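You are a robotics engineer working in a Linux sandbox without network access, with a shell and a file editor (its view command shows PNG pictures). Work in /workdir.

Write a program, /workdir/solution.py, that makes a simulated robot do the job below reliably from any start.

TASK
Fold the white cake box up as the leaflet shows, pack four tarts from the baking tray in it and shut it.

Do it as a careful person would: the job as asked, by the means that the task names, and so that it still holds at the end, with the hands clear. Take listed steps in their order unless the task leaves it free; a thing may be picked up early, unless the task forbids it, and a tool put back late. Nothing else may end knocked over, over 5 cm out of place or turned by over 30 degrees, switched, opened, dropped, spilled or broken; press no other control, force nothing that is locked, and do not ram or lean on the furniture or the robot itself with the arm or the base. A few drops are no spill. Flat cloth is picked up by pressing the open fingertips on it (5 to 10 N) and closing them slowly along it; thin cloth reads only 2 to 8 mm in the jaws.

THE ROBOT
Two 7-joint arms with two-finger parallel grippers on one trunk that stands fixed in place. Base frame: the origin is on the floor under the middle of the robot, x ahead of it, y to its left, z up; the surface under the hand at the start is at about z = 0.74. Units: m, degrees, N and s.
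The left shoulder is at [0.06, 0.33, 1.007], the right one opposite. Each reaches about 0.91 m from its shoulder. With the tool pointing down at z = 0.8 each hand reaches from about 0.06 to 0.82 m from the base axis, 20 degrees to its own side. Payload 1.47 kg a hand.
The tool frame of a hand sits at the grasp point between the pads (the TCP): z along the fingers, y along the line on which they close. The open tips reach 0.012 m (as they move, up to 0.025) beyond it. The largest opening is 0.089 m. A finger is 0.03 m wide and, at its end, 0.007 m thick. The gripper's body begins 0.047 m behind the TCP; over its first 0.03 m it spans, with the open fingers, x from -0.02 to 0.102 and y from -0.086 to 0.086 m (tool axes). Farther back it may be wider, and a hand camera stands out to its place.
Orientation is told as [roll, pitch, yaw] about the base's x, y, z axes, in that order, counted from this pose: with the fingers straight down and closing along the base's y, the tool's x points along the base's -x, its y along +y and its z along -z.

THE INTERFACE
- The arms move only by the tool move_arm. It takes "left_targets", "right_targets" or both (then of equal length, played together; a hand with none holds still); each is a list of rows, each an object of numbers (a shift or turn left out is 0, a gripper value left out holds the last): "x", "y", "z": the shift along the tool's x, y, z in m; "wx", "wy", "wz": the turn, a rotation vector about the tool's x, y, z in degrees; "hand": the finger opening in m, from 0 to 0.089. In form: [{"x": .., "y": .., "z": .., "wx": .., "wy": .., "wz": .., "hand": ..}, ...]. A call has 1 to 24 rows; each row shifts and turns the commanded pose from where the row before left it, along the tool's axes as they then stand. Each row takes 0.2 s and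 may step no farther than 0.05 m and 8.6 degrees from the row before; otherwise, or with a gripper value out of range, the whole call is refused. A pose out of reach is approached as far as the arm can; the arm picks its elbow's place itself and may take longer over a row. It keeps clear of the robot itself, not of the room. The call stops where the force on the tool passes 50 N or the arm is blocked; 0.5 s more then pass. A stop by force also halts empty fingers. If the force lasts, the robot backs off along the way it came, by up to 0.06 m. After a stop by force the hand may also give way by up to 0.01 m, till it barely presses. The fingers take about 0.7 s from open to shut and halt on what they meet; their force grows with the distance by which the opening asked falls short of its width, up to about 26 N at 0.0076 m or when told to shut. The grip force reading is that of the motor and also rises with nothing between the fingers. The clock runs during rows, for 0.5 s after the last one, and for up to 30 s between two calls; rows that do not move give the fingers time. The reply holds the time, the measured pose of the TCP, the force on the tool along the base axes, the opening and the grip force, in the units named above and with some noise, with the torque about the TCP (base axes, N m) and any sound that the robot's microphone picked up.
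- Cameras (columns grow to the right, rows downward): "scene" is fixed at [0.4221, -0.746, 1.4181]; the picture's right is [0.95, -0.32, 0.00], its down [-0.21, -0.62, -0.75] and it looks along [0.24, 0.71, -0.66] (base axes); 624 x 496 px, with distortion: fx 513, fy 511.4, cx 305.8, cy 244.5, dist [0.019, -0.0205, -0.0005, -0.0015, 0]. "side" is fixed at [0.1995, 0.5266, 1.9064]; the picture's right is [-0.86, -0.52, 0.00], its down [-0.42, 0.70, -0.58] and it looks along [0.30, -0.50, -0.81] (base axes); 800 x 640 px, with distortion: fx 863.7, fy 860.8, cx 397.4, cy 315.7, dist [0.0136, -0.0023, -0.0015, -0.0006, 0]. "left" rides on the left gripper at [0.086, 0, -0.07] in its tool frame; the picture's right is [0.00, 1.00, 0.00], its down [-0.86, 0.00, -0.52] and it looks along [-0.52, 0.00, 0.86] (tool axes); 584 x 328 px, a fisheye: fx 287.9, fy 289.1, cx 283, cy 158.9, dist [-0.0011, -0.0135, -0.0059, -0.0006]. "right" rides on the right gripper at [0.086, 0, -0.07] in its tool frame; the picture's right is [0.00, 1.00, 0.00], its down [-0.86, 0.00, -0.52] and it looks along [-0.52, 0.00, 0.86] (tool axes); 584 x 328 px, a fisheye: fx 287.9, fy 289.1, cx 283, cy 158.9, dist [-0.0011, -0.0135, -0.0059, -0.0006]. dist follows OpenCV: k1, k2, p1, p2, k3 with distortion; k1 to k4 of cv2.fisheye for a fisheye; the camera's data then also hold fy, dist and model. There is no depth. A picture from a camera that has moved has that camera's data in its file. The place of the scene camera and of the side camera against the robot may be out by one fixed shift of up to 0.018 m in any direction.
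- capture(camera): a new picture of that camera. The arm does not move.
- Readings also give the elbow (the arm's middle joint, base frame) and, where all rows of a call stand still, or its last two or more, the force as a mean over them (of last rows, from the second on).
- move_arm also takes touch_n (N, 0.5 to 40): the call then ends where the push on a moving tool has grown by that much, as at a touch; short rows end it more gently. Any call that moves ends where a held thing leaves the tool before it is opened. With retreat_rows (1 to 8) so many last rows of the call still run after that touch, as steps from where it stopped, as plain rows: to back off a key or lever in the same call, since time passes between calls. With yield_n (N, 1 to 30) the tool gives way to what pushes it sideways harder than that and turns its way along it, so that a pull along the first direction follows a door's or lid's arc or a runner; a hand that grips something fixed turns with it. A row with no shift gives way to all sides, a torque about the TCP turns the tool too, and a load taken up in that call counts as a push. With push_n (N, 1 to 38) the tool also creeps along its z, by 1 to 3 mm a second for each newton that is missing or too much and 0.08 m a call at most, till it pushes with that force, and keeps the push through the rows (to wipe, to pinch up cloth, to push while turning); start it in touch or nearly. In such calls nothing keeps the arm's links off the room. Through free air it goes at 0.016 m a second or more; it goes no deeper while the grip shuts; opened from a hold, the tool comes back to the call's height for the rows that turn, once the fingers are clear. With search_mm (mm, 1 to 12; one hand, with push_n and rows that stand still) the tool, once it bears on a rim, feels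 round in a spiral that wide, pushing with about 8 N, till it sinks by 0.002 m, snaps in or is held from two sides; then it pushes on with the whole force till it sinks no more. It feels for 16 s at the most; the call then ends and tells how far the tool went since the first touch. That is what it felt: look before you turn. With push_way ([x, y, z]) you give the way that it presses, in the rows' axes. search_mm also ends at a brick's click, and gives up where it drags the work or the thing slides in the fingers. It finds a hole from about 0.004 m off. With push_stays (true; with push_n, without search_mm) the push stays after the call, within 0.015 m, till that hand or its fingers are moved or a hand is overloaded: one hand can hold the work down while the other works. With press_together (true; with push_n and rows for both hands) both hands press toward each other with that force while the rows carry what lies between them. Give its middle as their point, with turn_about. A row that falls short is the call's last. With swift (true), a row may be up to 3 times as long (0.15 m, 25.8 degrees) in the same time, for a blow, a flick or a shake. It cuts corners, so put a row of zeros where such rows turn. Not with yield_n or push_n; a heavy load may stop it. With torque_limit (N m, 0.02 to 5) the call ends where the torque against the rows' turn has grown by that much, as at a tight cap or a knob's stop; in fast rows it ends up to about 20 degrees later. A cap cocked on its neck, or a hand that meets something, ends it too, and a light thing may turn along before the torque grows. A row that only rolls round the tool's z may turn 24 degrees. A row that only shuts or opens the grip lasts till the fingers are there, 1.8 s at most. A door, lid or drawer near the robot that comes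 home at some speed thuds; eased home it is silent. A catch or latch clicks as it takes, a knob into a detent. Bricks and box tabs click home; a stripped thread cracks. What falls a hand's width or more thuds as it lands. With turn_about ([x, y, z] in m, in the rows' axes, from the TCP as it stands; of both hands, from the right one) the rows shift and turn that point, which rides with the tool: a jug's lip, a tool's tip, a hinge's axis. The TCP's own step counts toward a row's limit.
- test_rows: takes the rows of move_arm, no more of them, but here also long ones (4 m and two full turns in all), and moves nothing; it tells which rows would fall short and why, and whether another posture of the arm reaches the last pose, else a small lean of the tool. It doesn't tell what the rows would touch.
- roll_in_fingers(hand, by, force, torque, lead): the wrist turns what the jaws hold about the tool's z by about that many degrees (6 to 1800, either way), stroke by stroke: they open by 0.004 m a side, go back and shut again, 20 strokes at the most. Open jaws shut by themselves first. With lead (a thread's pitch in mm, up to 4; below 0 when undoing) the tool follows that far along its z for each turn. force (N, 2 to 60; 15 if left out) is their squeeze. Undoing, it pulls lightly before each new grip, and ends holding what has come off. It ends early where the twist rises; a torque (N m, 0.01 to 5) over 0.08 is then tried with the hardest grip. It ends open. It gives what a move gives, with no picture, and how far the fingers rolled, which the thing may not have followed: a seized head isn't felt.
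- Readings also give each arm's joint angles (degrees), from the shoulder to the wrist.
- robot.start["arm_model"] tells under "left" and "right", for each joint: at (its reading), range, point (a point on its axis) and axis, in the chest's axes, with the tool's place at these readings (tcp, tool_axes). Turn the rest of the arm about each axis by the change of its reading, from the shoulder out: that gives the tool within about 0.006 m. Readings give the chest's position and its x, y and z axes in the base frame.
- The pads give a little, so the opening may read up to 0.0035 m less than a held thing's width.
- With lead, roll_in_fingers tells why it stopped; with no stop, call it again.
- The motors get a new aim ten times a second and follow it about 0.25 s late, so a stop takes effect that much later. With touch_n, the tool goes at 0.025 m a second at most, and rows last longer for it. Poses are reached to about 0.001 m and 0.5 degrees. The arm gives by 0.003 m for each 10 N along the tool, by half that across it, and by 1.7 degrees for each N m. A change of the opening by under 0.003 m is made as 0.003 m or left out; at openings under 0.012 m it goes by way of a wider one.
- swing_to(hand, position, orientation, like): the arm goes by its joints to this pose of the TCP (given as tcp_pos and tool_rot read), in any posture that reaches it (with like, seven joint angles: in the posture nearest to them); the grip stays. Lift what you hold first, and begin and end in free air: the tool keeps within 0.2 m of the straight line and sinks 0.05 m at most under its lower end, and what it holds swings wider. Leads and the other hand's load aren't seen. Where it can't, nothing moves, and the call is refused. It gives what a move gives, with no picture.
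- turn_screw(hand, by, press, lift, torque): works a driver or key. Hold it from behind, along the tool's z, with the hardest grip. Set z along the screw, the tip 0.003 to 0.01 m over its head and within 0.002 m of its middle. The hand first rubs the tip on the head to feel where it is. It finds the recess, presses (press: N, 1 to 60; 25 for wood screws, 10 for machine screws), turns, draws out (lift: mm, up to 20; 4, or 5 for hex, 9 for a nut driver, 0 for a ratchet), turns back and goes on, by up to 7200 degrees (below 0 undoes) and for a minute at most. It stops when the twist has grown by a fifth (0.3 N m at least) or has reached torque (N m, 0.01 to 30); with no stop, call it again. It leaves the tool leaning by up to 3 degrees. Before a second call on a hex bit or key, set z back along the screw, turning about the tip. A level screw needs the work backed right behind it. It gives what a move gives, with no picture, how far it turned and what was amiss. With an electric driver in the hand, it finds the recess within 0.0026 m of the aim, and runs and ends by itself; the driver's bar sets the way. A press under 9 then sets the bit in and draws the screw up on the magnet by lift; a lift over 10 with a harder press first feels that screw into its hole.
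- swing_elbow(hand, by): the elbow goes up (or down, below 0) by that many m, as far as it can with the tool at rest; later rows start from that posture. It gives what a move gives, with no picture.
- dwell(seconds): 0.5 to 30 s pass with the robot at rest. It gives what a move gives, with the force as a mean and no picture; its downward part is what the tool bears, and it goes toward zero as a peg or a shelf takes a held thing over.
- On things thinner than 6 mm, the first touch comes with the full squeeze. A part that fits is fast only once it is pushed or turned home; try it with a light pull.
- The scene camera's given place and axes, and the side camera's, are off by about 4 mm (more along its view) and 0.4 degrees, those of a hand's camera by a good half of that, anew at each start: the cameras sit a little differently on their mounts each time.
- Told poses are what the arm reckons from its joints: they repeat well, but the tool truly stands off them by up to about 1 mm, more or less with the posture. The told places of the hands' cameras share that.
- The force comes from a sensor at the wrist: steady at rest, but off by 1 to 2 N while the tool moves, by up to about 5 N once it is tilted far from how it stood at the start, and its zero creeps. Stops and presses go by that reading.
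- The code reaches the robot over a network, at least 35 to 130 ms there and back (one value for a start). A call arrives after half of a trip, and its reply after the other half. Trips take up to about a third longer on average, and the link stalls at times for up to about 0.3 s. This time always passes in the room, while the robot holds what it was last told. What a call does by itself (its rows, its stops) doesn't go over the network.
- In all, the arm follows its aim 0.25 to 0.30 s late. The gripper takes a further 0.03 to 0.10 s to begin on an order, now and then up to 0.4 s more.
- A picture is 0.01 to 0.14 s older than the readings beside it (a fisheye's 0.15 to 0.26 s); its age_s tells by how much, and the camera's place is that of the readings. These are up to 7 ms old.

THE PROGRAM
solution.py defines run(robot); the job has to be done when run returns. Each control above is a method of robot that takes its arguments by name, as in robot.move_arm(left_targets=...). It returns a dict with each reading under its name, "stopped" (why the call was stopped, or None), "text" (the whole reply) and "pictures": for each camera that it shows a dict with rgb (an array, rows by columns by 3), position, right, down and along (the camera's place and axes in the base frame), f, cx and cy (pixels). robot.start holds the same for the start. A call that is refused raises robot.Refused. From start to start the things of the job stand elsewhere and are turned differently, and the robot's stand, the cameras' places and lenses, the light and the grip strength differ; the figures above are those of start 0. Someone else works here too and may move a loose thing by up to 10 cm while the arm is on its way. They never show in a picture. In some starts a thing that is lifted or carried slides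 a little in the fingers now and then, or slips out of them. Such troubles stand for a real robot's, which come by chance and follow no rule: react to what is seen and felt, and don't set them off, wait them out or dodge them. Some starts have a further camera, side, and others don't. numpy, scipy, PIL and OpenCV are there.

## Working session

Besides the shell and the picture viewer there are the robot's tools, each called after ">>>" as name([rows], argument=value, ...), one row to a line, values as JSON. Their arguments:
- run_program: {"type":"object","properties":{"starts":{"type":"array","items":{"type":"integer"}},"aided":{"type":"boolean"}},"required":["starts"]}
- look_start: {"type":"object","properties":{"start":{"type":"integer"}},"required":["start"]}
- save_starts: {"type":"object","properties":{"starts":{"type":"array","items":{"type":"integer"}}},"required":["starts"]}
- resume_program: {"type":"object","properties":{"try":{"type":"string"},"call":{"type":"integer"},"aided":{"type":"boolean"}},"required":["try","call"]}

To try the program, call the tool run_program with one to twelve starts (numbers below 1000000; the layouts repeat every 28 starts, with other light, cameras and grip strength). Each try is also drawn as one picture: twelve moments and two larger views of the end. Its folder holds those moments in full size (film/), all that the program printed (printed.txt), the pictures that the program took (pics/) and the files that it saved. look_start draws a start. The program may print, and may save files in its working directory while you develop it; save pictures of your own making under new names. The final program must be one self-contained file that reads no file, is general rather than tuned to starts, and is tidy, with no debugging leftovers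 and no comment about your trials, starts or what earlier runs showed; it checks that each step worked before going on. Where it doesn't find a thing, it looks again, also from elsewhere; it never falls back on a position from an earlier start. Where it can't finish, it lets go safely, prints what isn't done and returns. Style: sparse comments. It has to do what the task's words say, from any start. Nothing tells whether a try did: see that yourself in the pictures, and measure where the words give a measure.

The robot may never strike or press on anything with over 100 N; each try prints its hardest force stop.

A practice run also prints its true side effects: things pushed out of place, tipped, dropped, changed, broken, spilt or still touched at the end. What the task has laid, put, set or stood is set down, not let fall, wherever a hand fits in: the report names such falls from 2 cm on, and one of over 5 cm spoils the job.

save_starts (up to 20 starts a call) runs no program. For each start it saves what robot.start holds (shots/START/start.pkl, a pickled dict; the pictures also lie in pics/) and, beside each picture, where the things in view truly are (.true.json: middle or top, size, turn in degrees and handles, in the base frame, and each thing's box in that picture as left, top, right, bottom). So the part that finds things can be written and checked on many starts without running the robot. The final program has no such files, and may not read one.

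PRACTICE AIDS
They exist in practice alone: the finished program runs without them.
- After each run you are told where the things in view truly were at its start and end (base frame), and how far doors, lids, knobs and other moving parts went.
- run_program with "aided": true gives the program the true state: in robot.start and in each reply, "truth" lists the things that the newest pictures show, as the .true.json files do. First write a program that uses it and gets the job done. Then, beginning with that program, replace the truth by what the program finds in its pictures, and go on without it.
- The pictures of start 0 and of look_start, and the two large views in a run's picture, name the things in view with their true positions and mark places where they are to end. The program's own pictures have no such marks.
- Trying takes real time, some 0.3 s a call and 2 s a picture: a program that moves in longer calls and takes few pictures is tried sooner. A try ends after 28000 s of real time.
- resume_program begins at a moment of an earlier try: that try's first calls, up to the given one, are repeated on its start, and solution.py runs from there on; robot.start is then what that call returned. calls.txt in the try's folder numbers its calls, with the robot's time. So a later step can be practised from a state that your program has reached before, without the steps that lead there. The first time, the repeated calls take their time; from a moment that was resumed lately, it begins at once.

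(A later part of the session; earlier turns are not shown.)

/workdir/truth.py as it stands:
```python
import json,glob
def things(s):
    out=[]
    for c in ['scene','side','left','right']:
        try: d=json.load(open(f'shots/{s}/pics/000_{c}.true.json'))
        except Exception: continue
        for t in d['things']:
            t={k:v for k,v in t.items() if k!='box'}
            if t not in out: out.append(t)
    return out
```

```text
truly, at the start (base frame, m): white cake box middle [0.661, -0.148, 0.736], turned 175.0 degrees; tart middle [0.721, 0.157, 0.752], turned 75.0 degrees; white cake box inside top [0.661, -0.15, 0.738], turned 175.0 degrees; tart middle [0.639, 0.254, 0.752], turned 35.0 degrees; tart middle [0.728, 0.247, 0.752], turned 115.0 degrees; tart middle [0.632, 0.164, 0.752], turned -5.0 degrees; white cake box right side middle [0.558, -0.139, 0.736], turned to 0.0 degrees (shut 90.0, open 0.0); white cake box right front ear middle [0.568, -0.029, 0.736], turned to -0.0 degrees (shut 90.0, open 0.0); white cake box right back ear middle [0.549, -0.246, 0.736], turned to 0.0 degrees (shut 90.0, open 0.0); white cake box front wall middle [0.67, -0.04, 0.736], turned to -0.0 degrees (shut 90.0, open 0.0); white cake box back wall middle [0.652, -0.256, 0.736], turned to -0.0 degrees (shut 90.0, open 0.0); white cake box wall top middle [0.672, -0.015, 0.736], turned to -0.0 degrees (shut 90.0, open 0.0); white cake box right lid wing middle [0.549, -0.353, 0.736], turned to 0.0 degrees (shut 90.0, open 0.0); white cake box inner wall middle [0.674, 0.009, 0.736], turned to 0.0 degrees (shut 90.0, open 0.0); white cake box lid middle [0.643, -0.358, 0.736], turned to 0.0 degrees (shut 90.0, open 0.0); white cake box left side middle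 [0.764, -0.157, 0.736], turned to 0.0 degrees (shut 90.0, open 0.0)
truly, at the end (base frame, m): white cake box middle [0.458, -0.106, 0.736], turned -180.0 degrees; tart middle [0.425, -0.141, 0.751], turned -5.0 degrees; white cake box inside top [0.458, -0.107, 0.738], turned -180.0 degrees; tart middle [0.491, -0.142, 0.751], turned 36.0 degrees; tart middle [0.423, -0.074, 0.751], turned 74.0 degrees; tart middle [0.491, -0.075, 0.751], turned 117.0 degrees; white cake box wall top middle [0.458, -0.022, 0.779], turned to 88.6 degrees (shut 90.0, open 0.0); white cake box lid middle [0.458, -0.113, 0.779], turned to 93.2 degrees (shut 90.0, open 0.0); white cake box lid flap middle [0.458, -0.03, 0.761], turned to 86.3 degrees (shut 90.0, open 0.0); white cake box back wall middle [0.458, -0.193, 0.758], turned to 87.1 degrees (shut 90.0, open 0.0); white cake box front wall middle [0.458, -0.019, 0.758], turned to 89.3 degrees (shut 90.0, open 0.0); white cake box inner wall middle [0.458, -0.026, 0.758], turned to 90.4 degrees (shut 90.0, open 0.0); white cake box left back ear middle [0.515, -0.189, 0.758], turned to 89.3 degrees (shut 90.0, open 0.0); white cake box right back ear middle [0.4, -0.189, 0.758], turned to 89.3 degrees (shut 90.0, open 0.0); white cake box right front ear middle [0.403, -0.022, 0.758], turned to 89.5 degrees (shut 90.0, open 0.0); white cake box left front ear middle [0.512, -0.022, 0.758], turned to 89.5 degrees (shut 90.0, open 0.0)
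truly, parts that move: white cake box right side turns from 90 (shut) to 0 (open) degrees: 0 at the start, 0 to 137.3 on the way, 89.1 at the end; white cake box right front ear turns from 90 (shut) to 0 (open) degrees: -0 at the start, -5.7 to 147.1 on the way, 89.5 at the end; white cake box right back ear turns from 90 (shut) to 0 (open) degrees: 0 at the start, -5.6 to 171 on the way, 89.3 at the end; white cake box front wall turns from 90 (shut) to 0 (open) degrees: -0 at the start, -0 to 90.6 on the way, 89.3 at the end; white cake box back wall turns from 90 (shut) to 0 (open) degrees: -0 at the start, -2 to 90.6 on the way, 87.1 at the end; white cake box wall top turns from 90 (shut) to 0 (open) degrees: -0 at the start, -0 to 97.9 on the way, 88.6 at the end; white cake box right lid wing turns from 90 (shut) to 0 (open) degrees: 0 at the start, -0.1 to 172 on the way, 91.3 at the end; white cake box inner wall turns from 90 (shut) to 0 (open) degrees: 0 at the start, 0 to 108.2 on the way, 90.4 at the end

start 28: the program ran to its end; ended at 704 s after 444 calls; force stops 0; side effects: none; picture: runs/055_start28/film.png
truly, at the start (base frame, m): white cake box middle [0.651, -0.235, 0.736], turned 91.0 degrees; tart middle [0.603, 0.118, 0.751], turned 143.0 degrees; white cake box inside top [0.649, -0.235, 0.737], turned 91.0 degrees; tart middle [0.691, 0.137, 0.751], turned 103.0 degrees; tart middle [0.584, 0.206, 0.751], turned -137.0 degrees; tart middle [0.671, 0.225, 0.751], turned -177.0 degrees; white cake box lid middle [0.44, -0.24, 0.736], turned to 0.0 degrees (shut 90.0, open 0.0); white cake box right lid wing middle [0.435, -0.146, 0.736], turned to 0.0 degrees (shut 90.0, open 0.0); white cake box back wall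 middle [0.543, -0.237, 0.736], turned to -0.0 degrees (shut 90.0, open 0.0); white cake box lid flap middle [0.341, -0.242, 0.736], turned to 0.0 degrees (shut 90.0, open 0.0); white cake box left lid wing middle [0.439, -0.333, 0.736], turned to 0.0 degrees (shut 90.0, open 0.0); white cake box right back ear middle [0.541, -0.135, 0.736], turned to 0.0 degrees (shut 90.0, open 0.0); white cake box left back ear middle [0.546, -0.34, 0.736], turned to 0.0 degrees (shut 90.0, open 0.0); baking tray middle [0.637, 0.171, 0.738], turned 103.0 degrees; white cake box right side middle [0.648, -0.132, 0.736], turned to 0.0 degrees (shut 90.0, open 0.0); white cake box left side middle [0.653, -0.338, 0.736], turned to 0.0 degrees (shut 90.0, open 0.0)
truly, at the end (base frame, m): white cake box middle [0.455, -0.104, 0.736], turned 180.0 degrees; tart middle [0.423, -0.139, 0.75], turned 143.0 degrees; white cake box inside top [0.455, -0.106, 0.737], turned 180.0 degrees; tart middle [0.49, -0.139, 0.75], turned -135.0 degrees; tart middle [0.423, -0.072, 0.75], turned 102.0 degrees; tart middle [0.488, -0.075, 0.75], turned -178.0 degrees; white cake box wall top middle [0.455, -0.021, 0.779], turned to 88.2 degrees (shut 90.0, open 0.0); white cake box lid middle [0.455, -0.111, 0.779], turned to 93.1 degrees (shut 90.0, open 0.0); white cake box lid flap middle [0.455, -0.029, 0.761], turned to 86.3 degrees (shut 90.0, open 0.0); white cake box back wall middle [0.455, -0.192, 0.758], turned to 87.1 degrees (shut 90.0, open 0.0); white cake box front wall middle [0.455, -0.017, 0.758], turned to 89.3 degrees (shut 90.0, open 0.0); white cake box inner wall middle [0.455, -0.024, 0.758], turned to 90.9 degrees (shut 90.0, open 0.0); white cake box right back ear middle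 [0.397, -0.188, 0.758], turned to 89.3 degrees (shut 90.0, open 0.0); white cake box left back ear middle [0.512, -0.188, 0.758], turned to 89.3 degrees (shut 90.0, open 0.0); white cake box left front ear middle [0.51, -0.021, 0.758], turned to 89.5 degrees (shut 90.0, open 0.0); white cake box right front ear middle [0.4, -0.021, 0.758], turned to 89.5 degrees (shut 90.0, open 0.0)
truly, parts that move: white cake box lid turns from 90 (shut) to 0 (open) degrees: 0 at the start, -0.9 to 93.1 on the way, 93.1 at the end; white cake box right lid wing turns from 90 (shut) to 0 (open) degrees: 0 at the start, 0 to 172 on the way, 91.3 at the end; white cake box back wall turns from 90 (shut) to 0 (open) degrees: -0 at the start, -2 to 90.6 on the way, 87.1 at the end; white cake box lid flap turns from 90 (shut) to 0 (open) degrees: 0 at the start, -13.9 to 109.5 on the way, 86.3 at the end; white cake box left lid wing turns from 90 (shut) to 0 (open) degrees: 0 at the start, 0 to 172 on the way, 91.5 at the end; white cake box right back ear turns from 90 (shut) to 0 (open) degrees: 0 at the start, -5.6 to 172 on the way, 89.3 at the end; white cake box left back ear turns from 90 (shut) to 0 (open) degrees: 0 at the start, -1.4 to 167.8 on the way, 89.3 at the end; white cake box right side turns from 90 (shut) to 0 (open) degrees: 0 at the start, 0 to 137.3 on the way, 89.1 at the end

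start 50: the program ran to its end; ended at 657 s after 415 calls; force stops 0; side effects: none; picture: runs/055_start50/film.png
truly, at the start (base frame, m): white cake box middle [0.609, -0.195, 0.737], turned -176.0 degrees; tart middle [0.564, 0.132, 0.753], turned -54.0 degrees; white cake box inside top [0.609, -0.197, 0.739], turned -176.0 degrees; tart middle [0.69, 0.111, 0.753], turned 66.0 degrees; tart middle [0.637, 0.185, 0.753], turned -14.0 degrees; tart middle [0.616, 0.059, 0.753], turned 26.0 degrees; white cake box right side middle [0.506, -0.203, 0.737], turned to 0.0 degrees (shut 90.0, open 0.0); white cake box right front ear middle [0.497, -0.093, 0.737], turned to -0.0 degrees (shut 90.0, open 0.0); white cake box right back ear middle [0.514, -0.311, 0.737], turned to 0.0 degrees (shut 90.0, open 0.0); white cake box front wall middle [0.6, -0.087, 0.737], turned to -0.0 degrees (shut 90.0, open 0.0); white cake box back wall middle [0.617, -0.303, 0.737], turned to -0.0 degrees (shut 90.0, open 0.0); white cake box wall top middle [0.598, -0.063, 0.737], turned to -0.0 degrees (shut 90.0, open 0.0); white cake box right lid wing middle [0.532, -0.416, 0.737], turned to 0.0 degrees (shut 90.0, open 0.0); white cake box inner wall middle [0.596, -0.038, 0.737], turned to 0.0 degrees (shut 90.0, open 0.0); white cake box lid middle [0.625, -0.406, 0.737], turned to 0.0 degrees (shut 90.0, open 0.0); baking tray middle [0.627, 0.122, 0.74], turned -54.0 degrees
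truly, at the end (base frame, m): white cake box middle [0.457, -0.103, 0.737], turned 180.0 degrees; tart middle [0.423, -0.139, 0.752], turned -56.0 degrees; white cake box inside top [0.457, -0.105, 0.739], turned 180.0 degrees; tart middle [0.489, -0.14, 0.752], turned 24.0 degrees; tart middle [0.424, -0.072, 0.752], turned -14.0 degrees; tart middle [0.491, -0.073, 0.752], turned 66.0 degrees; white cake box wall top middle [0.457, -0.019, 0.78], turned to 88.6 degrees (shut 90.0, open 0.0); white cake box lid middle [0.457, -0.11, 0.78], turned to 93.0 degrees (shut 90.0, open 0.0); white cake box lid flap middle [0.457, -0.028, 0.763], turned to 86.4 degrees (shut 90.0, open 0.0); white cake box back wall middle [0.456, -0.191, 0.759], turned to 87.1 degrees (shut 90.0, open 0.0); white cake box front wall middle [0.457, -0.016, 0.759], turned to 89.3 degrees (shut 90.0, open 0.0); white cake box inner wall middle [0.457, -0.023, 0.759], turned to 90.5 degrees (shut 90.0, open 0.0); white cake box left back ear middle [0.514, -0.187, 0.759], turned to 89.3 degrees (shut 90.0, open 0.0); white cake box right back ear middle [0.399, -0.186, 0.759], turned to 89.3 degrees (shut 90.0, open 0.0); white cake box left front ear middle [0.512, -0.02, 0.759], turned to 89.5 degrees (shut 90.0, open 0.0); white cake box left lid wing middle [0.533, -0.108, 0.764], turned to 91.5 degrees (shut 90.0, open 0.0)
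truly, parts that move: white cake box right side turns from 90 (shut) to 0 (open) degrees: 0 at the start, 0 to 137.8 on the way, 89.1 at the end; white cake box right front ear turns from 90 (shut) to 0 (open) degrees: -0 at the start, -6.8 to 146.3 on the way, 89.5 at the end; white cake box right back ear turns from 90 (shut) to 0 (open) degrees: 0 at the start, -6.8 to 171 on the way, 89.3 at the end; white cake box front wall turns from 90 (shut) to 0 (open) degrees: -0 at the start, -0 to 90.6 on the way, 89.3 at the end; white cake box back wall turns from 90 (shut) to 0 (open) degrees: -0 at the start, -2 to 90.6 on the way, 87.1 at the end; white cake box wall top turns from 90 (shut) to 0 (open) degrees: -0 at the start, -0 to 98.2 on the way, 88.6 at the end; white cake box right lid wing turns from 90 (shut) to 0 (open) degrees: 0 at the start, 0 to 172 on the way, 91.5 at the end; white cake box inner wall turns from 90 (shut) to 0 (open) degrees: 0 at the start, 0 to 107.8 on the way, 90.5 at the end

start 1073: the program ran to its end; ended at 711 s after 435 calls; force stops 0; side effects: none; picture: runs/055_start1073/film.png
truly, at the start (base frame, m): white cake box middle [0.66, -0.164, 0.751], turned 159.0 degrees; tart middle [0.614, 0.161, 0.767], turned -179.0 degrees; white cake box inside top [0.659, -0.166, 0.753], turned 159.0 degrees; tart middle [0.545, 0.218, 0.767], turned -99.0 degrees; tart middle [0.602, 0.287, 0.767], turned -139.0 degrees; tart middle [0.671, 0.23, 0.767], turned 141.0 degrees; white cake box right back ear middle [0.526, -0.228, 0.751], turned to 0.0 degrees (shut 90.0, open 0.0); white cake box right side middle [0.564, -0.128, 0.751], turned to 0.0 degrees (shut 90.0, open 0.0); white cake box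 right lid wing middle [0.497, -0.331, 0.751], turned to 0.0 degrees (shut 90.0, open 0.0); white cake box back wall middle [0.622, -0.265, 0.751], turned to -0.0 degrees (shut 90.0, open 0.0); white cake box lid middle [0.585, -0.362, 0.751], turned to 0.0 degrees (shut 90.0, open 0.0); white cake box right front ear middle [0.603, -0.024, 0.751], turned to -0.0 degrees (shut 90.0, open 0.0); white cake box lid flap middle [0.551, -0.454, 0.751], turned to 0.0 degrees (shut 90.0, open 0.0); white cake box front wall middle [0.698, -0.063, 0.751], turned to -0.0 degrees (shut 90.0, open 0.0); white cake box left back ear middle [0.718, -0.301, 0.751], turned to 0.0 degrees (shut 90.0, open 0.0); white cake box left lid wing middle [0.672, -0.397, 0.751], turned to 0.0 degrees (shut 90.0, open 0.0)
truly, at the end (base frame, m): white cake box middle [0.454, -0.101, 0.751], turned 180.0 degrees; tart middle [0.421, -0.139, 0.766], turned -100.0 degrees; white cake box inside top [0.454, -0.103, 0.753], turned 180.0 degrees; tart middle [0.487, -0.139, 0.766], turned -180.0 degrees; tart middle [0.421, -0.073, 0.766], turned -140.0 degrees; tart middle [0.487, -0.072, 0.766], turned 141.0 degrees; white cake box wall top middle [0.455, -0.018, 0.795], turned to 85.0 degrees (shut 90.0, open 0.0); white cake box lid middle [0.454, -0.108, 0.794], turned to 93.1 degrees (shut 90.0, open 0.0); white cake box lid flap middle [0.455, -0.026, 0.777], turned to 86.3 degrees (shut 90.0, open 0.0); white cake box back wall middle [0.454, -0.189, 0.773], turned to 87.1 degrees (shut 90.0, open 0.0); white cake box front wall middle [0.455, -0.014, 0.773], turned to 89.3 degrees (shut 90.0, open 0.0); white cake box inner wall middle [0.455, -0.021, 0.774], turned to 94.0 degrees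 (shut 90.0, open 0.0); white cake box left back ear middle [0.511, -0.185, 0.773], turned to 89.4 degrees (shut 90.0, open 0.0); white cake box right back ear middle [0.396, -0.184, 0.773], turned to 89.4 degrees (shut 90.0, open 0.0); white cake box left front ear middle [0.509, -0.018, 0.773], turned to 89.5 degrees (shut 90.0, open 0.0); white cake box right front ear middle [0.4, -0.017, 0.773], turned to 89.5 degrees (shut 90.0, open 0.0)
truly, parts that move: white cake box right back ear turns from 90 (shut) to 0 (open) degrees: 0 at the start, -7.3 to 170.8 on the way, 89.4 at the end; white cake box right side turns from 90 (shut) to 0 (open) degrees: 0 at the start, 0 to 138.2 on the way, 88.9 at the end; white cake box right lid wing turns from 90 (shut) to 0 (open) degrees: 0 at the start, 0 to 172 on the way, 91.6 at the end; white cake box back wall turns from 90 (shut) to 0 (open) degrees: -0 at the start, -1.8 to 90.6 on the way, 87.1 at the end; white cake box lid turns from 90 (shut) to 0 (open) degrees: 0 at the start, -0.9 to 93.1 on the way, 93.1 at the end; white cake box right front ear turns from 90 (shut) to 0 (open) degrees: -0 at the start, -7.4 to 146.5 on the way, 89.5 at the end; white cake box lid flap turns from 90 (shut) to 0 (open) degrees: 0 at the start, -9.4 to 110.7 on the way, 86.3 at the end; white cake box front wall turns from 90 (shut) to 0 (open) degrees: -0 at the start, -0 to 90.6 on the way, 89.3 at the end

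start 6: the program ran to its end; ended at 663 s after 428 calls; force stops 0; side effects: none; picture: runs/055_start6/film.png
truly, at the start (base frame, m): white cake box middle [0.596, -0.144, 0.749], turned 143.0 degrees; tart middle [0.66, 0.187, 0.764], turned 174.0 degrees; white cake box inside top [0.595, -0.145, 0.75], turned 143.0 degrees; tart middle [0.57, 0.18, 0.764], turned -146.0 degrees; tart middle [0.577, 0.091, 0.764], turned 134.0 degrees; tart middle [0.667, 0.097, 0.764], turned 94.0 degrees; white cake box right back ear middle [0.449, -0.167, 0.749], turned to 0.0 degrees (shut 90.0, open 0.0); white cake box right lid wing middle [0.393, -0.258, 0.749], turned to 0.0 degrees (shut 90.0, open 0.0); white cake box back wall middle [0.531, -0.23, 0.749], turned to -0.0 degrees (shut 90.0, open 0.0); white cake box right side middle [0.514, -0.082, 0.749], turned to 0.0 degrees (shut 90.0, open 0.0); white cake box lid middle [0.469, -0.312, 0.749], turned to 0.0 degrees (shut 90.0, open 0.0); white cake box left back ear middle [0.613, -0.292, 0.749], turned to 0.0 degrees (shut 90.0, open 0.0); white cake box lid flap middle [0.409, -0.391, 0.749], turned to 0.0 degrees (shut 90.0, open 0.0); white cake box left lid wing middle [0.542, -0.371, 0.749], turned to 0.0 degrees (shut 90.0, open 0.0); white cake box right front ear middle [0.581, 0.006, 0.749], turned to -0.0 degrees (shut 90.0, open 0.0); white cake box left side middle [0.679, -0.206, 0.749], turned to 0.0 degrees (shut 90.0, open 0.0)
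truly, at the end (base frame, m): white cake box middle [0.453, -0.105, 0.749], turned -179.0 degrees; tart middle [0.42, -0.14, 0.763], turned 135.0 degrees; white cake box inside top [0.453, -0.107, 0.75], turned -179.0 degrees; tart middle [0.486, -0.14, 0.763], turned -145.0 degrees; tart middle [0.42, -0.074, 0.763], turned 97.0 degrees; tart middle [0.485, -0.073, 0.763], turned 174.0 degrees; white cake box wall top middle [0.452, -0.022, 0.792], turned to 88.5 degrees (shut 90.0, open 0.0); white cake box lid middle [0.453, -0.112, 0.792], turned to 92.9 degrees (shut 90.0, open 0.0); white cake box lid flap middle [0.452, -0.03, 0.775], turned to 86.5 degrees (shut 90.0, open 0.0); white cake box back wall middle [0.454, -0.193, 0.77], turned to 87.0 degrees (shut 90.0, open 0.0); white cake box front wall middle [0.452, -0.018, 0.77], turned to 89.3 degrees (shut 90.0, open 0.0); white cake box inner wall middle [0.452, -0.026, 0.771], turned to 90.5 degrees (shut 90.0, open 0.0); white cake box left back ear middle [0.511, -0.188, 0.77], turned to 89.3 degrees (shut 90.0, open 0.0); white cake box right back ear middle [0.396, -0.189, 0.77], turned to 89.3 degrees (shut 90.0, open 0.0); white cake box right front ear middle [0.397, -0.022, 0.771], turned to 89.5 degrees (shut 90.0, open 0.0); white cake box left front ear middle [0.507, -0.021, 0.771], turned to 89.5 degrees (shut 90.0, open 0.0)
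truly, parts that move: white cake box right back ear turns from 90 (shut) to 0 (open) degrees: 0 at the start, -5.5 to 170.2 on the way, 89.3 at the end; white cake box right lid wing turns from 90 (shut) to 0 (open) degrees: 0 at the start, 0 to 172 on the way, 91.7 at the end; white cake box back wall turns from 90 (shut) to 0 (open) degrees: -0 at the start, -2.1 to 90.6 on the way, 87 at the end; white cake box right side turns from 90 (shut) to 0 (open) degrees: 0 at the start, 0 to 137.3 on the way, 89.1 at the end; white cake box lid turns from 90 (shut) to 0 (open) degrees: 0 at the start, -0.9 to 92.9 on the way, 92.9 at the end; white cake box left back ear turns from 90 (shut) to 0 (open) degrees: 0 at the start, -0.2 to 169.2 on the way, 89.3 at the end; white cake box lid flap turns from 90 (shut) to 0 (open) degrees: 0 at the start, -11 to 111.6 on the way, 86.5 at the end; white cake box left lid wing turns from 90 (shut) to 0 (open) degrees: 0 at the start, 0 to 172 on the way, 90.7 at the end

start 7: the program ran to its end; ended at 660 s after 426 calls; force stops 0; side effects: none; picture: runs/055_start7/film.png
truly, at the start (base frame, m): white cake box middle [0.649, -0.133, 0.744], turned -179.0 degrees; tart middle [0.674, 0.23, 0.759], turned -68.0 degrees; white cake box inside top [0.649, -0.134, 0.745], turned -179.0 degrees; tart middle [0.646, 0.144, 0.759], turned 12.0 degrees; tart middle [0.56, 0.173, 0.759], turned -28.0 degrees; tart middle [0.589, 0.258, 0.759], turned -108.0 degrees; baking tray middle [0.617, 0.201, 0.746], turned -108.0 degrees; white cake box right front ear middle [0.544, -0.024, 0.744], turned to -0.0 degrees (shut 90.0, open 0.0); white cake box right side middle [0.546, -0.134, 0.744], turned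 to 0.0 degrees (shut 90.0, open 0.0); white cake box inner wall middle [0.647, 0.025, 0.744], turned to 0.0 degrees (shut 90.0, open 0.0); white cake box right back ear middle [0.547, -0.241, 0.744], turned to 0.0 degrees (shut 90.0, open 0.0); white cake box wall top middle [0.647, 0.001, 0.744], turned to -0.0 degrees (shut 90.0, open 0.0); white cake box front wall middle [0.647, -0.024, 0.744], turned to -0.0 degrees (shut 90.0, open 0.0); yellow napkin middle [0.62, 0.479, 0.758], its own corners [[0.504, 0.525, 0.747], [0.54, 0.437, 0.743], [0.676, 0.382, 0.745], [0.652, 0.537, 0.747]], 33% lying open; white cake box right lid wing middle [0.558, -0.348, 0.744], turned to 0.0 degrees (shut 90.0, open 0.0)
truly, at the end (base frame, m): white cake box middle [0.457, -0.102, 0.744], turned -180.0 degrees; tart middle [0.423, -0.137, 0.758], turned -30.0 degrees; white cake box inside top [0.457, -0.104, 0.745], turned -180.0 degrees; tart middle [0.49, -0.137, 0.758], turned 13.0 degrees; tart middle [0.488, -0.071, 0.758], turned -68.0 degrees; white cake box wall top middle [0.456, -0.018, 0.787], turned to 87.0 degrees (shut 90.0, open 0.0); white cake box lid middle [0.457, -0.109, 0.787], turned to 93.0 degrees (shut 90.0, open 0.0); white cake box lid flap middle [0.457, -0.027, 0.769], turned to 86.4 degrees (shut 90.0, open 0.0); white cake box back wall middle [0.457, -0.19, 0.765], turned to 87.1 degrees (shut 90.0, open 0.0); white cake box front wall middle [0.456, -0.015, 0.765], turned to 89.3 degrees (shut 90.0, open 0.0); white cake box inner wall middle [0.457, -0.022, 0.766], turned to 92.1 degrees (shut 90.0, open 0.0); white cake box right back ear middle [0.399, -0.185, 0.766], turned to 89.4 degrees (shut 90.0, open 0.0); white cake box left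 back ear middle [0.514, -0.185, 0.766], turned to 89.3 degrees (shut 90.0, open 0.0); white cake box right front ear middle [0.402, -0.019, 0.766], turned to 89.5 degrees (shut 90.0, open 0.0); white cake box left front ear middle [0.511, -0.018, 0.766], turned to 89.5 degrees (shut 90.0, open 0.0); white cake box right lid wing middle [0.38, -0.106, 0.77], turned to 90.0 degrees (shut 90.0, open 0.0)
truly, parts that move: white cake box right front ear turns from 90 (shut) to 0 (open) degrees: -0 at the start, -3.8 to 144.6 on the way, 89.5 at the end; white cake box right side turns from 90 (shut) to 0 (open) degrees: 0 at the start, 0 to 136.4 on the way, 89 at the end; white cake box inner wall turns from 90 (shut) to 0 (open) degrees: 0 at the start, 0 to 109.3 on the way, 92.1 at the end; white cake box right back ear turns from 90 (shut) to 0 (open) degrees: 0 at the start, -3.8 to 170.9 on the way, 89.4 at the end; white cake box wall top turns from 90 (shut) to 0 (open) degrees: -0 at the start, -0 to 98.7 on the way, 87 at the end; white cake box front wall turns from 90 (shut) to 0 (open) degrees: -0 at the start, -0 to 90.6 on the way, 89.3 at the end; white cake box right lid wing turns from 90 (shut) to 0 (open) degrees: 0 at the start, -0.4 to 171.9 on the way, 90 at the end; white cake box back wall turns from 90 (shut) to 0 (open) degrees: -0 at the start, -2 to 90.6 on the way, 87.1 at the end

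start 8: the program ran to its end; ended at 648 s after 415 calls; force stops 0; side effects: none; picture: runs/055_start8/film.png
truly, at the start (base frame, m): white cake box middle [0.599, -0.191, 0.732], turned 173.0 degrees; tart middle [0.658, 0.114, 0.747], turned -130.0 degrees; white cake box inside top [0.599, -0.193, 0.734], turned 173.0 degrees; tart middle [0.569, 0.099, 0.747], turned -50.0 degrees; tart middle [0.643, 0.203, 0.747], turned -170.0 degrees; tart middle [0.554, 0.188, 0.747], turned -90.0 degrees; white cake box right side middle [0.497, -0.178, 0.732], turned to 0.0 degrees (shut 90.0, open 0.0); white cake box right front ear middle [0.511, -0.069, 0.732], turned to -0.0 degrees (shut 90.0, open 0.0); white cake box front wall middle [0.613, -0.084, 0.732], turned to -0.0 degrees (shut 90.0, open 0.0); white cake box right back ear middle [0.483, -0.285, 0.732], turned to 0.0 degrees (shut 90.0, open 0.0); white cake box wall top middle [0.616, -0.059, 0.732], turned to -0.0 degrees (shut 90.0, open 0.0); white cake box inner wall middle [0.619, -0.035, 0.732], turned to 0.0 degrees (shut 90.0, open 0.0); white cake box back wall middle [0.585, -0.299, 0.732], turned to -0.0 degrees (shut 90.0, open 0.0); white cake box left side middle [0.701, -0.205, 0.732], turned to 0.0 degrees (shut 90.0, open 0.0); white cake box left front ear middle [0.715, -0.095, 0.732], turned to -0.0 degrees (shut 90.0, open 0.0); white cake box right lid wing middle [0.478, -0.392, 0.732], turned to 0.0 degrees (shut 90.0, open 0.0)
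truly, at the end (base frame, m): white cake box middle [0.456, -0.103, 0.732], turned 180.0 degrees; tart middle [0.425, -0.139, 0.746], turned -52.0 degrees; white cake box inside top [0.456, -0.104, 0.734], turned 180.0 degrees; tart middle [0.49, -0.139, 0.746], turned -90.0 degrees; tart middle [0.424, -0.072, 0.746], turned -133.0 degrees; tart middle [0.49, -0.072, 0.746], turned -170.0 degrees; white cake box wall top middle [0.457, -0.019, 0.775], turned to 86.2 degrees (shut 90.0, open 0.0); white cake box lid middle [0.456, -0.11, 0.775], turned to 93.1 degrees (shut 90.0, open 0.0); white cake box lid flap middle [0.457, -0.028, 0.758], turned to 86.4 degrees (shut 90.0, open 0.0); white cake box back wall middle [0.456, -0.191, 0.754], turned to 87.1 degrees (shut 90.0, open 0.0); white cake box front wall middle [0.457, -0.016, 0.754], turned to 89.3 degrees (shut 90.0, open 0.0); white cake box inner wall middle [0.457, -0.023, 0.754], turned to 92.8 degrees (shut 90.0, open 0.0); white cake box right back ear middle [0.399, -0.186, 0.754], turned to 89.3 degrees (shut 90.0, open 0.0); white cake box left back ear middle [0.514, -0.186, 0.754], turned to 89.3 degrees (shut 90.0, open 0.0); white cake box right front ear middle [0.402, -0.019, 0.754], turned to 89.5 degrees (shut 90.0, open 0.0); white cake box left front ear middle [0.511, -0.019, 0.754], turned to 89.5 degrees (shut 90.0, open 0.0)
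truly, parts that move: white cake box right side turns from 90 (shut) to 0 (open) degrees: 0 at the start, 0 to 137.5 on the way, 88.9 at the end; white cake box right front ear turns from 90 (shut) to 0 (open) degrees: -0 at the start, -6.2 to 146.4 on the way, 89.5 at the end; white cake box front wall turns from 90 (shut) to 0 (open) degrees: -0 at the start, -0 to 90.6 on the way, 89.3 at the end; white cake box right back ear turns from 90 (shut) to 0 (open) degrees: 0 at the start, -6.1 to 171.4 on the way, 89.3 at the end; white cake box wall top turns from 90 (shut) to 0 (open) degrees: -0 at the start, -0 to 98.7 on the way, 86.2 at the end; white cake box inner wall turns from 90 (shut) to 0 (open) degrees: 0 at the start, 0 to 109 on the way, 92.8 at the end; white cake box back wall turns from 90 (shut) to 0 (open) degrees: -0 at the start, -1.9 to 90.6 on the way, 87.1 at the end; white cake box left side turns from 90 (shut) to 0 (open) degrees: 0 at the start, 0 to 134.4 on the way, 88.9 at the end

start 12: the program ran to its end; ended at 670 s after 420 calls; force stops 0; side effects: none; picture: runs/055_start12/film.png
truly, at the start (base frame, m): white cake box middle [0.661, -0.148, 0.748], turned 175.0 degrees; tart middle [0.721, 0.157, 0.763], turned 75.0 degrees; white cake box inside top [0.661, -0.149, 0.749], turned 175.0 degrees; tart middle [0.639, 0.254, 0.763], turned 35.0 degrees; tart middle [0.728, 0.247, 0.763], turned 115.0 degrees; tart middle [0.631, 0.165, 0.763], turned -5.0 degrees; white cake box right side middle [0.558, -0.139, 0.748], turned to 0.0 degrees (shut 90.0, open 0.0); white cake box right back ear middle [0.549, -0.246, 0.748], turned to 0.0 degrees (shut 90.0, open 0.0); white cake box right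 front ear middle [0.568, -0.029, 0.748], turned to -0.0 degrees (shut 90.0, open 0.0); white cake box right lid wing middle [0.55, -0.353, 0.748], turned to 0.0 degrees (shut 90.0, open 0.0); white cake box back wall middle [0.652, -0.256, 0.748], turned to -0.0 degrees (shut 90.0, open 0.0); white cake box front wall middle [0.67, -0.04, 0.748], turned to -0.0 degrees (shut 90.0, open 0.0); white cake box wall top middle [0.672, -0.015, 0.748], turned to -0.0 degrees (shut 90.0, open 0.0); white cake box inner wall middle [0.674, 0.009, 0.748], turned to 0.0 degrees (shut 90.0, open 0.0); white cake box lid middle [0.643, -0.358, 0.748], turned to 0.0 degrees (shut 90.0, open 0.0); white cake box left side middle [0.764, -0.156, 0.748], turned to 0.0 degrees (shut 90.0, open 0.0)
truly, at the end (base frame, m): white cake box middle [0.457, -0.104, 0.748], turned -180.0 degrees; tart middle [0.426, -0.139, 0.762], turned -5.0 degrees; white cake box inside top [0.457, -0.105, 0.749], turned -180.0 degrees; tart middle [0.49, -0.138, 0.762], turned 37.0 degrees; tart middle [0.425, -0.072, 0.762], turned 74.0 degrees; tart middle [0.491, -0.072, 0.762], turned 117.0 degrees; white cake box wall top middle [0.456, -0.02, 0.791], turned to 82.1 degrees (shut 90.0, open 0.0); white cake box lid middle [0.457, -0.111, 0.791], turned to 92.9 degrees (shut 90.0, open 0.0); white cake box lid flap middle [0.456, -0.028, 0.774], turned to 86.5 degrees (shut 90.0, open 0.0); white cake box back wall middle [0.458, -0.191, 0.77], turned to 87.1 degrees (shut 90.0, open 0.0); white cake box inner wall middle [0.456, -0.024, 0.771], turned to 96.8 degrees (shut 90.0, open 0.0); white cake box front wall middle [0.456, -0.017, 0.77], turned to 89.4 degrees (shut 90.0, open 0.0);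 white cake box left back ear middle [0.515, -0.187, 0.77], turned to 89.4 degrees (shut 90.0, open 0.0); white cake box right back ear middle [0.4, -0.188, 0.77], turned to 89.4 degrees (shut 90.0, open 0.0); white cake box left front ear middle [0.511, -0.02, 0.77], turned to 89.5 degrees (shut 90.0, open 0.0); white cake box right front ear middle [0.402, -0.021, 0.77], turned to 89.5 degrees (shut 90.0, open 0.0)
truly, parts that move: white cake box right side turns from 90 (shut) to 0 (open) degrees: 0 at the start, 0 to 136.9 on the way, 88.8 at the end; white cake box right back ear turns from 90 (shut) to 0 (open) degrees: 0 at the start, -4.9 to 170.8 on the way, 89.4 at the end; white cake box right front ear turns from 90 (shut) to 0 (open) degrees: -0 at the start, -4.9 to 145 on the way, 89.5 at the end; white cake box right lid wing turns from 90 (shut) to 0 (open) degrees: 0 at the start, 0 to 172 on the way, 91.3 at the end; white cake box back wall turns from 90 (shut) to 0 (open) degrees: -0 at the start, -2 to 90.6 on the way, 87.1 at the end; white cake box front wall turns from 90 (shut) to 0 (open) degrees: -0 at the start, -0 to 90.7 on the way, 89.4 at the end; white cake box wall top turns from 90 (shut) to 0 (open) degrees: -0 at the start, -0 to 84.3 on the way, 82.1 at the end; white cake box inner wall turns from 90 (shut) to 0 (open) degrees: 0 at the start, 0 to 109.6 on the way, 96.8 at the end

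start 13: the program ran to its end; ended at 657 s after 417 calls; force stops 0; side effects: none; picture: runs/055_start13/film.png
truly, at the start (base frame, m): white cake box middle [0.634, -0.183, 0.74], turned -164.0 degrees; tart middle [0.56, 0.194, 0.756], turned 49.0 degrees; white cake box inside top [0.634, -0.185, 0.742], turned -164.0 degrees; tart middle [0.649, 0.208, 0.756], turned 129.0 degrees; tart middle [0.663, 0.119, 0.756], turned 89.0 degrees; tart middle [0.574, 0.105, 0.756], turned 9.0 degrees; white cake box right front ear middle [0.504, -0.106, 0.74], turned to -0.0 degrees (shut 90.0, open 0.0); baking tray middle [0.611, 0.157, 0.743], turned 9.0 degrees; white cake box right side middle [0.535, -0.212, 0.74], turned to 0.0 degrees (shut 90.0, open 0.0); white cake box front wall middle [0.604, -0.079, 0.74], turned to -0.0 degrees (shut 90.0, open 0.0); white cake box right back ear middle [0.565, -0.315, 0.74], turned to 0.0 degrees (shut 90.0, open 0.0); white cake box wall top middle [0.597, -0.055, 0.74], turned to -0.0 degrees (shut 90.0, open 0.0); white cake box inner wall middle [0.59, -0.032, 0.74], turned to 0.0 degrees (shut 90.0, open 0.0); white cake box back wall middle [0.664, -0.287, 0.74], turned to -0.0 degrees (shut 90.0, open 0.0); white cake box left front ear middle [0.702, -0.049, 0.74], turned to -0.0 degrees (shut 90.0, open 0.0)
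truly, at the end (base frame, m): white cake box middle [0.457, -0.104, 0.74], turned 180.0 degrees; tart middle [0.424, -0.14, 0.755], turned 8.0 degrees; white cake box inside top [0.457, -0.106, 0.742], turned 180.0 degrees; tart middle [0.49, -0.139, 0.755], turned 47.0 degrees; tart middle [0.423, -0.073, 0.755], turned 89.0 degrees; tart middle [0.489, -0.074, 0.755], turned 128.0 degrees; white cake box wall top middle [0.457, -0.021, 0.784], turned to 88.1 degrees (shut 90.0, open 0.0); white cake box lid middle [0.457, -0.111, 0.783], turned to 93.0 degrees (shut 90.0, open 0.0); white cake box lid flap middle [0.457, -0.029, 0.766], turned to 86.4 degrees (shut 90.0, open 0.0); white cake box back wall middle [0.456, -0.192, 0.762], turned to 87.0 degrees (shut 90.0, open 0.0); white cake box front wall middle [0.457, -0.017, 0.762], turned to 89.3 degrees (shut 90.0, open 0.0); white cake box inner wall middle [0.457, -0.025, 0.763], turned to 91.0 degrees (shut 90.0, open 0.0); white cake box right back ear middle [0.399, -0.187, 0.762], turned to 89.3 degrees (shut 90.0, open 0.0); white cake box right front ear middle [0.402, -0.021, 0.762], turned to 89.5 degrees (shut 90.0, open 0.0); white cake box left back ear middle [0.513, -0.188, 0.762], turned to 89.3 degrees (shut 90.0, open 0.0); white cake box left front ear middle [0.512, -0.021, 0.762], turned to 89.5 degrees (shut 90.0, open 0.0)
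truly, parts that move: white cake box right front ear turns from 90 (shut) to 0 (open) degrees: -0 at the start, -6.1 to 145.9 on the way, 89.5 at the end; white cake box right side turns from 90 (shut) to 0 (open) degrees: 0 at the start, 0 to 137.5 on the way, 89 at the end; white cake box front wall turns from 90 (shut) to 0 (open) degrees: -0 at the start, -0 to 90.6 on the way, 89.3 at the end; white cake box right back ear turns from 90 (shut) to 0 (open) degrees: 0 at the start, -6.1 to 170.7 on the way, 89.3 at the end; white cake box wall top turns from 90 (shut) to 0 (open) degrees: -0 at the start, -0 to 98.6 on the way, 88.1 at the end; white cake box inner wall turns from 90 (shut) to 0 (open) degrees: 0 at the start, 0 to 108.3 on the way, 91 at the end; white cake box back wall turns from 90 (shut) to 0 (open) degrees: -0 at the start, -2 to 90.6 on the way, 87 at the end; white cake box left front ear turns from 90 (shut) to 0 (open) degrees: -0 at the start, -0.9 to 144.8 on the way, 89.5 at the end
```

```bash
cd /workdir && cp -r src src_055; ./L 055 'Trouble|DONE|Error|reach|again|blocked|limit' | cut -c1-170 | awk '/^####/{n=0} n++<8'; ./L 055_start33 | sed -n '/pack four/,$p' | head -90 | cut -c1-200
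```

```text
#### 055_start1073 05:16:07 calls 435
DONE 711s
#### 055_start12 05:16:07 calls 420
   ! 195 right hand out of reach, approached as far as the arm can: row 2 (row 2: joint 7 at its end (1 is at the shoulder); short by 0.001 m and 0.0 degrees)
DONE 670s
#### 055_start13 05:16:07 calls 417
DONE 657s
#### 055_start28 05:16:07 calls 444
DONE 704s
#### 055_start33 05:16:07 calls 751
193 again L(-35,-79,10)F(1,-0,3)w19.6 box(-0,2,-0) iw=92 wt=76 
Trouble with "pack four tarts": the tarts do not come to stand in their places.
   ! 428 left hand out of reach, approached as far as the arm can: row 3 (row 3: the arm is stretched; short by 0.037 m and 0.0 degrees)
Trouble with "pack four tarts": the tarts do not come to stand in their places.
   ! 537 left hand out of reach, approached as far as the arm can: row 3 (row 3: the arm is stretched; short by 0.029 m and 0.0 degrees)
Trouble with "pack four tarts": the tarts do not come to stand in their places.
   ! 646 left hand out of reach, approached as far as the arm can: row 3 (row 3: the arm is stretched; short by 0.03 m and 0.0 degrees)
#### 055_start40 05:16:07 calls 415
   ! 195 right hand out of reach, approached as far as the arm can: row 1 (row 1: joint 7 at its end (1 is at the shoulder); short by 0.003 m and 0.0 degrees)
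   ! 196 right hand out of reach, approached as far as the arm can: row 1 (row 1: joint 7 at its end (1 is at the shoulder); short by 0.002 m and 0.0 degrees)
DONE 704s
#### 055_start49 05:16:07 calls 456
DONE 708s
#### 055_start50 05:16:07 calls 415
DONE 657s
#### 055_start55 05:16:07 calls 439
   ! 206 right hand out of reach, approached as far as the arm can: row 2 (row 2: joint 7 at its end (1 is at the shoulder); short by 0.004 m and 0.0 degrees)
   ! 207 right hand out of reach, approached as far as the arm can: row 1 (row 1: joint 7 at its end (1 is at the shoulder); short by 0.002 m and 0.0 degrees)
DONE 702s
#### 055_start6 05:16:07 calls 428
DONE 663s
#### 055_start7 05:16:07 calls 426
   ! 195 right hand out of reach, approached as far as the arm can: row 1 (row 1: joint 7 at its end (1 is at the shoulder); short by 0.002 m and 0.0 degrees)
DONE 660s
#### 055_start8 05:16:07 calls 415
DONE 648s
== 291 478s pack four tarts
295   fit q0.97 (456,-108,180) err(-0.4,0.2,-0.8,0.3) bw~23 rbe~89/88 rlw~91
296 packed L(17,4,135)F(-0,0,-0)w65.6 R(-61,213,230)F(-0,0,0) box(-0,0,0)  []
301 close L(-178,-203,49)F(-0,0,-0)w65.6 box(-0,0,0)  [31.5  6.1  0. ]
305   fit q0.98 (456,-108,180) err(-0.3,0.1,-0.8,0.3)
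306 packed L(18,5,135)F(-0,0,-0)w65.6 box(-0,0,0)  []
311 close L(-208,-211,50)F(0,1,-0)w65.6 box(-0,0,0)  [ 0.8 -0.4  0. ]
313 down L(-208,-211,12)F(0,1,-0)w65.6 box(-0,0,0)  [-209. -211.    0.]
314 took box(-0,0,0)  47.2 1.8
316 holds L(33,-158,65)F(0,1,-1)w47.2 box(-0,0,0)  2.28 2.1
318   fit q0.99 (456,-108,180) err(-0.1,0.4,-0.8,0.3)
320 set L(34,34,11)F(0,1,-0)w47.2 box(-0,0,0) 
325   fit q0.98 (456,-108,180) err(-0.3,0.3,-0.8,0.3)
326 packed L(18,5,134)F(-0,0,-0)w66.0 box(-0,0,0)  [[35.0, 35.0]]
331 close L(-228,-128,50)F(0,1,-0)w66.0 box(-0,0,0)  [ 1.1 -0.2  0. ]
333 down L(-229,-128,13)F(0,1,-0)w66.0 box(-0,0,0)  [-229. -128.    0.]
334 took box(-0,0,0)  47.2 3.4
336 holds L(-229,-129,66)F(0,-0,-1)w47.2 box(-0,0,0)  2.45 3.2
338   fit q0.98 (456,-108,180) err(-0.1,-0.0,-0.8,0.3)
340 set L(-33,34,12)F(0,1,-0)w47.2 box(-0,-0,0) 
345   fit q0.99 (456,-108,180) err(-0.4,0.1,-0.8,0.3)
346 packed L(18,6,135)F(0,-0,0)w65.6 box(-0,0,0)  [[35.0, 34.0], [-32.0, 35.0]]
351 close L(-253,-252,50)F(0,0,-0)w65.6 box(-0,0,0)  [0.7 0.8 0. ]
353 down L(-255,-253,13)F(-0,0,-0)w65.6 box(-0,0,0)  [-254. -253.    0.]
   ! 354 stopped in row 5 (left hand): the held thing left the tool
355 took box(-0,0,0)  47.6 3.4
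358 holds L(33,-157,65)F(0,0,-1)w47.2 box(-0,0,0)  2.26 2.3
360   fit q0.99 (456,-108,180) err(-0.1,0.0,-0.8,0.3)
362 set L(33,-32,13)F(-0,0,-0)w47.2 box(-0,0,0) 
367   fit q0.98 (455,-108,180) err(-0.6,-0.1,-0.8,0.4)
368 packed L(17,5,134)F(0,0,-0)w66.0 box(-1,-0,0)  [[35.0, 34.0], [32.0, -32.0], [-32.0, 35.0]]
373 close L(-290,-501,50)F(-0,0,-0)w66.0 box(-1,-0,0)  False
377   fit q0.99 (456,-108,180) err(-0.4,0.2,-0.8,0.3)
378 packed L(19,6,136)F(-0,0,-1)w66.0 box(-0,0,0)  [[35.0, 34.0], [-32.0, 35.0], [32.0, -32.0]]
383 close L(-291,-500,50)F(0,0,-0)w66.0 box(-0,0,0)  False
387   fit q0.98 (456,-108,180) err(-0.3,0.3,-0.8,0.3)
388 packed L(16,7,134)F(-0,0,0)w66.0 box(-0,0,0)  [[35.0, 34.0], [-32.0, 35.0], [33.0, -31.0]]
393 close L(-290,-501,50)F(-0,0,-0)w66.0 box(-0,0,0)  False
397   fit q0.99 (456,-108,180) err(-0.2,0.2,-0.8,0.3)
398 packed L(18,6,134)F(-0,-0,-0)w66.0 box(-0,0,0)  [[35.0, 35.0], [-32.0, 35.0], [33.0, -31.0]]
403 close L(-292,-501,50)F(-0,0,-0)w66.0 box(-0,0,0)  False
407   fit q0.99 (455,-108,180) err(-0.5,-0.2,-0.8,0.3)
408 packed L(19,5,134)F(-0,0,-0)w66.0 box(-1,-0,0)  [[34.0, 34.0], [33.0, -32.0], [-33.0, 35.0]]
413 close L(-292,-501,50)F(-0,-0,-0)w66.0 box(-1,-0,0)  False
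417   fit q0.98 (456,-108,180) err(-0.4,0.2,-0.8,0.3)
418 packed L(16,7,135)F(0,1,-1)w66.0 box(-0,0,0)  [[35.0, 34.0], [-32.0, 35.0], [32.0, -32.0]]
423 close L(-292,-499,51)F(-0,0,-0)w66.0 box(-0,0,0)  False
Trouble with "pack four tarts": the tarts do not come to stand in their places.
423 trouble box(-0,0,0) 
   ! 428 left hand out of reach, approached as far as the arm can: row 3 (row 3: the arm is stretched; short by 0.037 m and 0.0 degrees)
== 431 672s pack four tarts
436   fit q0.99 (456,-108,180) err(-0.4,-0.0,-0.8,0.3)
437 packed L(17,6,134)F(0,0,-0)w66.4 box(-0,-0,0)  [[35.0, 34.0], [32.0, -32.0], [-32.0, 35.0]]
442 close L(-294,-500,50)F(0,0,-1)w66.4 box(-0,-0,0)  False
446   fit q0.98 (456,-108,180) err(-0.2,0.4,-0.8,0.3)
447 packed L(18,6,134)F(-0,-0,-1)w66.4 box(-0,0,0)  [[35.0, 35.0], [33.0, -31.0], [-33.0, 35.0]]
452 close L(-292,-500,50)F(0,-0,-0)w66.4 box(-0,0,0)  False
456   fit q0.99 (456,-108,180) err(-0.3,0.2,-0.8,0.3)
457 packed L(19,4,135)F(-0,-0,0)w66.4 box(-0,0,0)  [[35.0, 34.0], [-32.0, 35.0], [33.0, -31.0]]
462 close L(-293,-500,50)F(-0,0,-0)w66.4 box(-0,0,0)  False
466   fit q0.98 (456,-108,180) err(-0.2,0.2,-0.8,0.3)
467 packed L(16,7,135)F(-0,-0,-1)w66.4 box(-0,0,0)  [[35.0, 34.0], [34.0, -31.0], [-32.0, 35.0]]
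472 close L(-292,-499,50)F(0,0,-0)w66.4 box(-0,0,0)  False
476   fit q0.98 (456,-108,180) err(-0.2,0.4,-0.8,0.3)
477 packed L(16,8,134)F(-0,-0,-0)w66.4 box(-0,0,0)  [[-32.0, 35.0], [35.0, 34.0], [33.0, -31.0]]
482 close L(-293,-500,50)F(-0,0,-0)w66.4 box(-0,0,0)  False
486   fit q0.98 (456,-108,180) err(-0.2,0.3,-0.8,0.3)
487 packed L(18,6,133)F(-0,0,-0)w66.4 box(-0,0,0)  [[-32.0, 35.0], [33.0, -31.0], [35.0, 34.0]]
492 close L(-293,-499,51)F(0,1,0)w66.4 box(-0,0,0)  False
496   fit q0.98 (456,-108,180) err(-0.2,0.2,-0.8,0.3)
497 packed L(17,6,135)F(-0,0,-1)w66.4 box(-0,0,0)  [[35.0, 34.0], [-32.0, 35.0], [34.0, -32.0]]
502 close L(-293,-500,50)F(-0,-0,-0)w66.4 box(-0,0,0)  False
506   fit q0.99 (456,-108,180) err(-0.3,0.2,-0.8,0.3)
507 packed L(18,6,135)F(-0,0,-0)w66.4 box(-0,0,0)  [[33.0, -32.0], [35.0, 34.0], [-33.0, 35.0]]
512 close L(-293,-500,50)F(-0,-0,-1)w66.4 box(-0,0,0)  False
516   fit q0.98 (456,-108,180) err(-0.3,0.3,-0.8,0.3)
517 packed L(19,5,134)F(-0,-0,-0)w66.4 box(-0,0,0)  [[35.0, 34.0], [-32.0, 35.0], [33.0, -32.0]]
522 close L(-293,-500,50)F(-0,-0,-1)w66.4 box(-0,0,0)  False
526   fit q0.98 (456,-108,180) err(-0.1,0.4,-0.8,0.3)
527 packed L(17,7,133)F(-0,-0,0)w66.4 box(-0,0,0)  [[33.0, -31.0], [35.0, 35.0], [-32.0, 34.0]]
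532 close L(-293,-500,50)F(-0,0,-0)w66.4 box(-0,0,0)  False
Trouble with "pack four tarts": the tarts do not come to stand in their places.
532 trouble box(-0,0,0) 
   ! 537 left hand out of reach, approached as far as the arm can: row 3 (row 3: the arm is stretched; short by 0.029 m and 0.0 degrees)
== 540 819s pack four tarts
545   fit q0.97 (456,-108,180) err(-0.3,0.2,-0.8,0.3)
546 packed L(18,6,135)F(-1,-0,-0)w67.7 box(-0,0,0)  [[33.0, -31.0], [-32.0, 34.0], [35.0, 35.0]]
551 close L(-291,-500,50)F(-1,0,-1)w67.7 box(-0,0,0)  False
555   fit q0.98 (456,-108,180) err(-0.3,0.4,-0.8,0.3)
556 packed L(17,7,134)F(-0,0,-0)w67.7 box(-0,0,0)  [[33.0, -31.0], [35.0, 34.0], [-32.0, 34.0]]
```

```bash
cd /workdir && cat vt.py | head -60; cat tt.py | head -60; grep -n capture runs/055_start33/calls.txt | sed -n '1,3p'; awk '$1>=294 && $1<=302 || $1>=368 && $1<=374' runs/055_start33/calls.txt; ls runs/055_start33/pics/*.png | wc -l
```

```text
import glob,json,time,sys,pickle
for f in sorted(glob.glob('/workdir/src/[a-d]_*.py')): exec(open(f).read())
from cam import load
from truth import things
def overlay(view,state,scale=2,reach=3):
    im=cv2.resize(np.ascontiguousarray(view.lens['rgb'][:,:,::-1]),None,fx=scale,fy=scale,interpolation=cv2.INTER_CUBIC)
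    h=cv2.resize(view.hidden,None,fx=scale,fy=scale)>0; im[h]=im[h]//2+np.array([60,0,60],np.uint8)
    P=view.project(state,card_shape(state)[0]); T=lambda p:((p+0.5)*scale-0.5)
    for o in np.split(P,PANEL_ENDS[:-1]): cv2.polylines(im,[np.round(T(o)*16).astype(np.int32)],True,(0,0,255),1,cv2.LINE_AA,4)
    e=view.edges(state,reach)
    if e:
        for p,f in zip(e.pixels,e.found): cv2.circle(im,tuple(np.round(T(p)).astype(int).tolist()),2,(0,200,0) if f else (0,255,255),-1)
    return im
def montage(ims,n=2):
    while len(ims)%n: ims=ims+[ims[0]*0]
    cv2.imwrite('/workdir/v/m.png',np.vstack([np.hstack(ims[i:i+n]) for i in range(0,len(ims),n)]))

def flat_state(): return Sight(None).state
def note_fit(*a): pass
_J={}
def get_fit(run,n):
    d=glob.glob(f'/workdir/runs/{run}*')[0]
    _,st,vs,slack=[f for f in pickle.load(open(d+'/fits.pkl','rb')) if f[0]==n][0]
    if d not in _J: _J[d]={f[:-5]:np.array(json.load(open(f))['position']) for f in sorted(glob.glob(d+'/pics/*.json')) if 'true' not in f}
    views=[]
    for hand,pos,hid in vs:
        c=[p for p,q in _J[d].items() if p.endswith(hand) and np.abs(q-pos).max()<1e-4]
        p=min(c,key=lambda p:abs(int(p.split('/')[-1].split('_')[0])-n))
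        v=View(hand,load(p)); v.name=p; v.hidden|=np.unpackbits(hid).reshape(v.size); v.warmth[v.hidden>0]=np.nan; views.append(v)
    return views,st,slack
"""collect left pictures with tarts' truth from runs"""
from vt import *
import os
def pics(run):
    d=f'/workdir/runs/{run}'; F=pickle.load(open(d+'/fits.pkl','rb')); st=F[-1][1]
    calls=[l.split() for l in open(d+'/calls.txt')]; caps=[int(c[0]) for c in calls if c[-1]=='capture']
    ps=[p[:-4] for p in sorted(glob.glob(d+'/pics/*.png')) if not os.path.basename(p).startswith('000')]
    assert len(ps)==len(caps),(len(ps),len(caps))
    fitn={f[0] for f in F}
    return st,[(n,p) for n,p in zip(caps,ps) if p.endswith('left') and n+1 not in caps]
7:7 7.5 s capture
8:8 7.6 s capture
10:10 11.0 s capture
294 487.4 s capture
295 487.5 s capture
296 487.7 s capture
297 490.4 s move_arm
298 490.5 s capture
299 493.1 s move_arm
300 494.3 s move_arm
301 494.4 s capture
302 495.7 s move_arm
368 585.3 s capture
369 588.0 s move_arm
370 588.1 s capture
371 591.0 s move_arm
372 592.2 s move_arm
373 592.3 s capture
374 593.6 s move_arm
290
```

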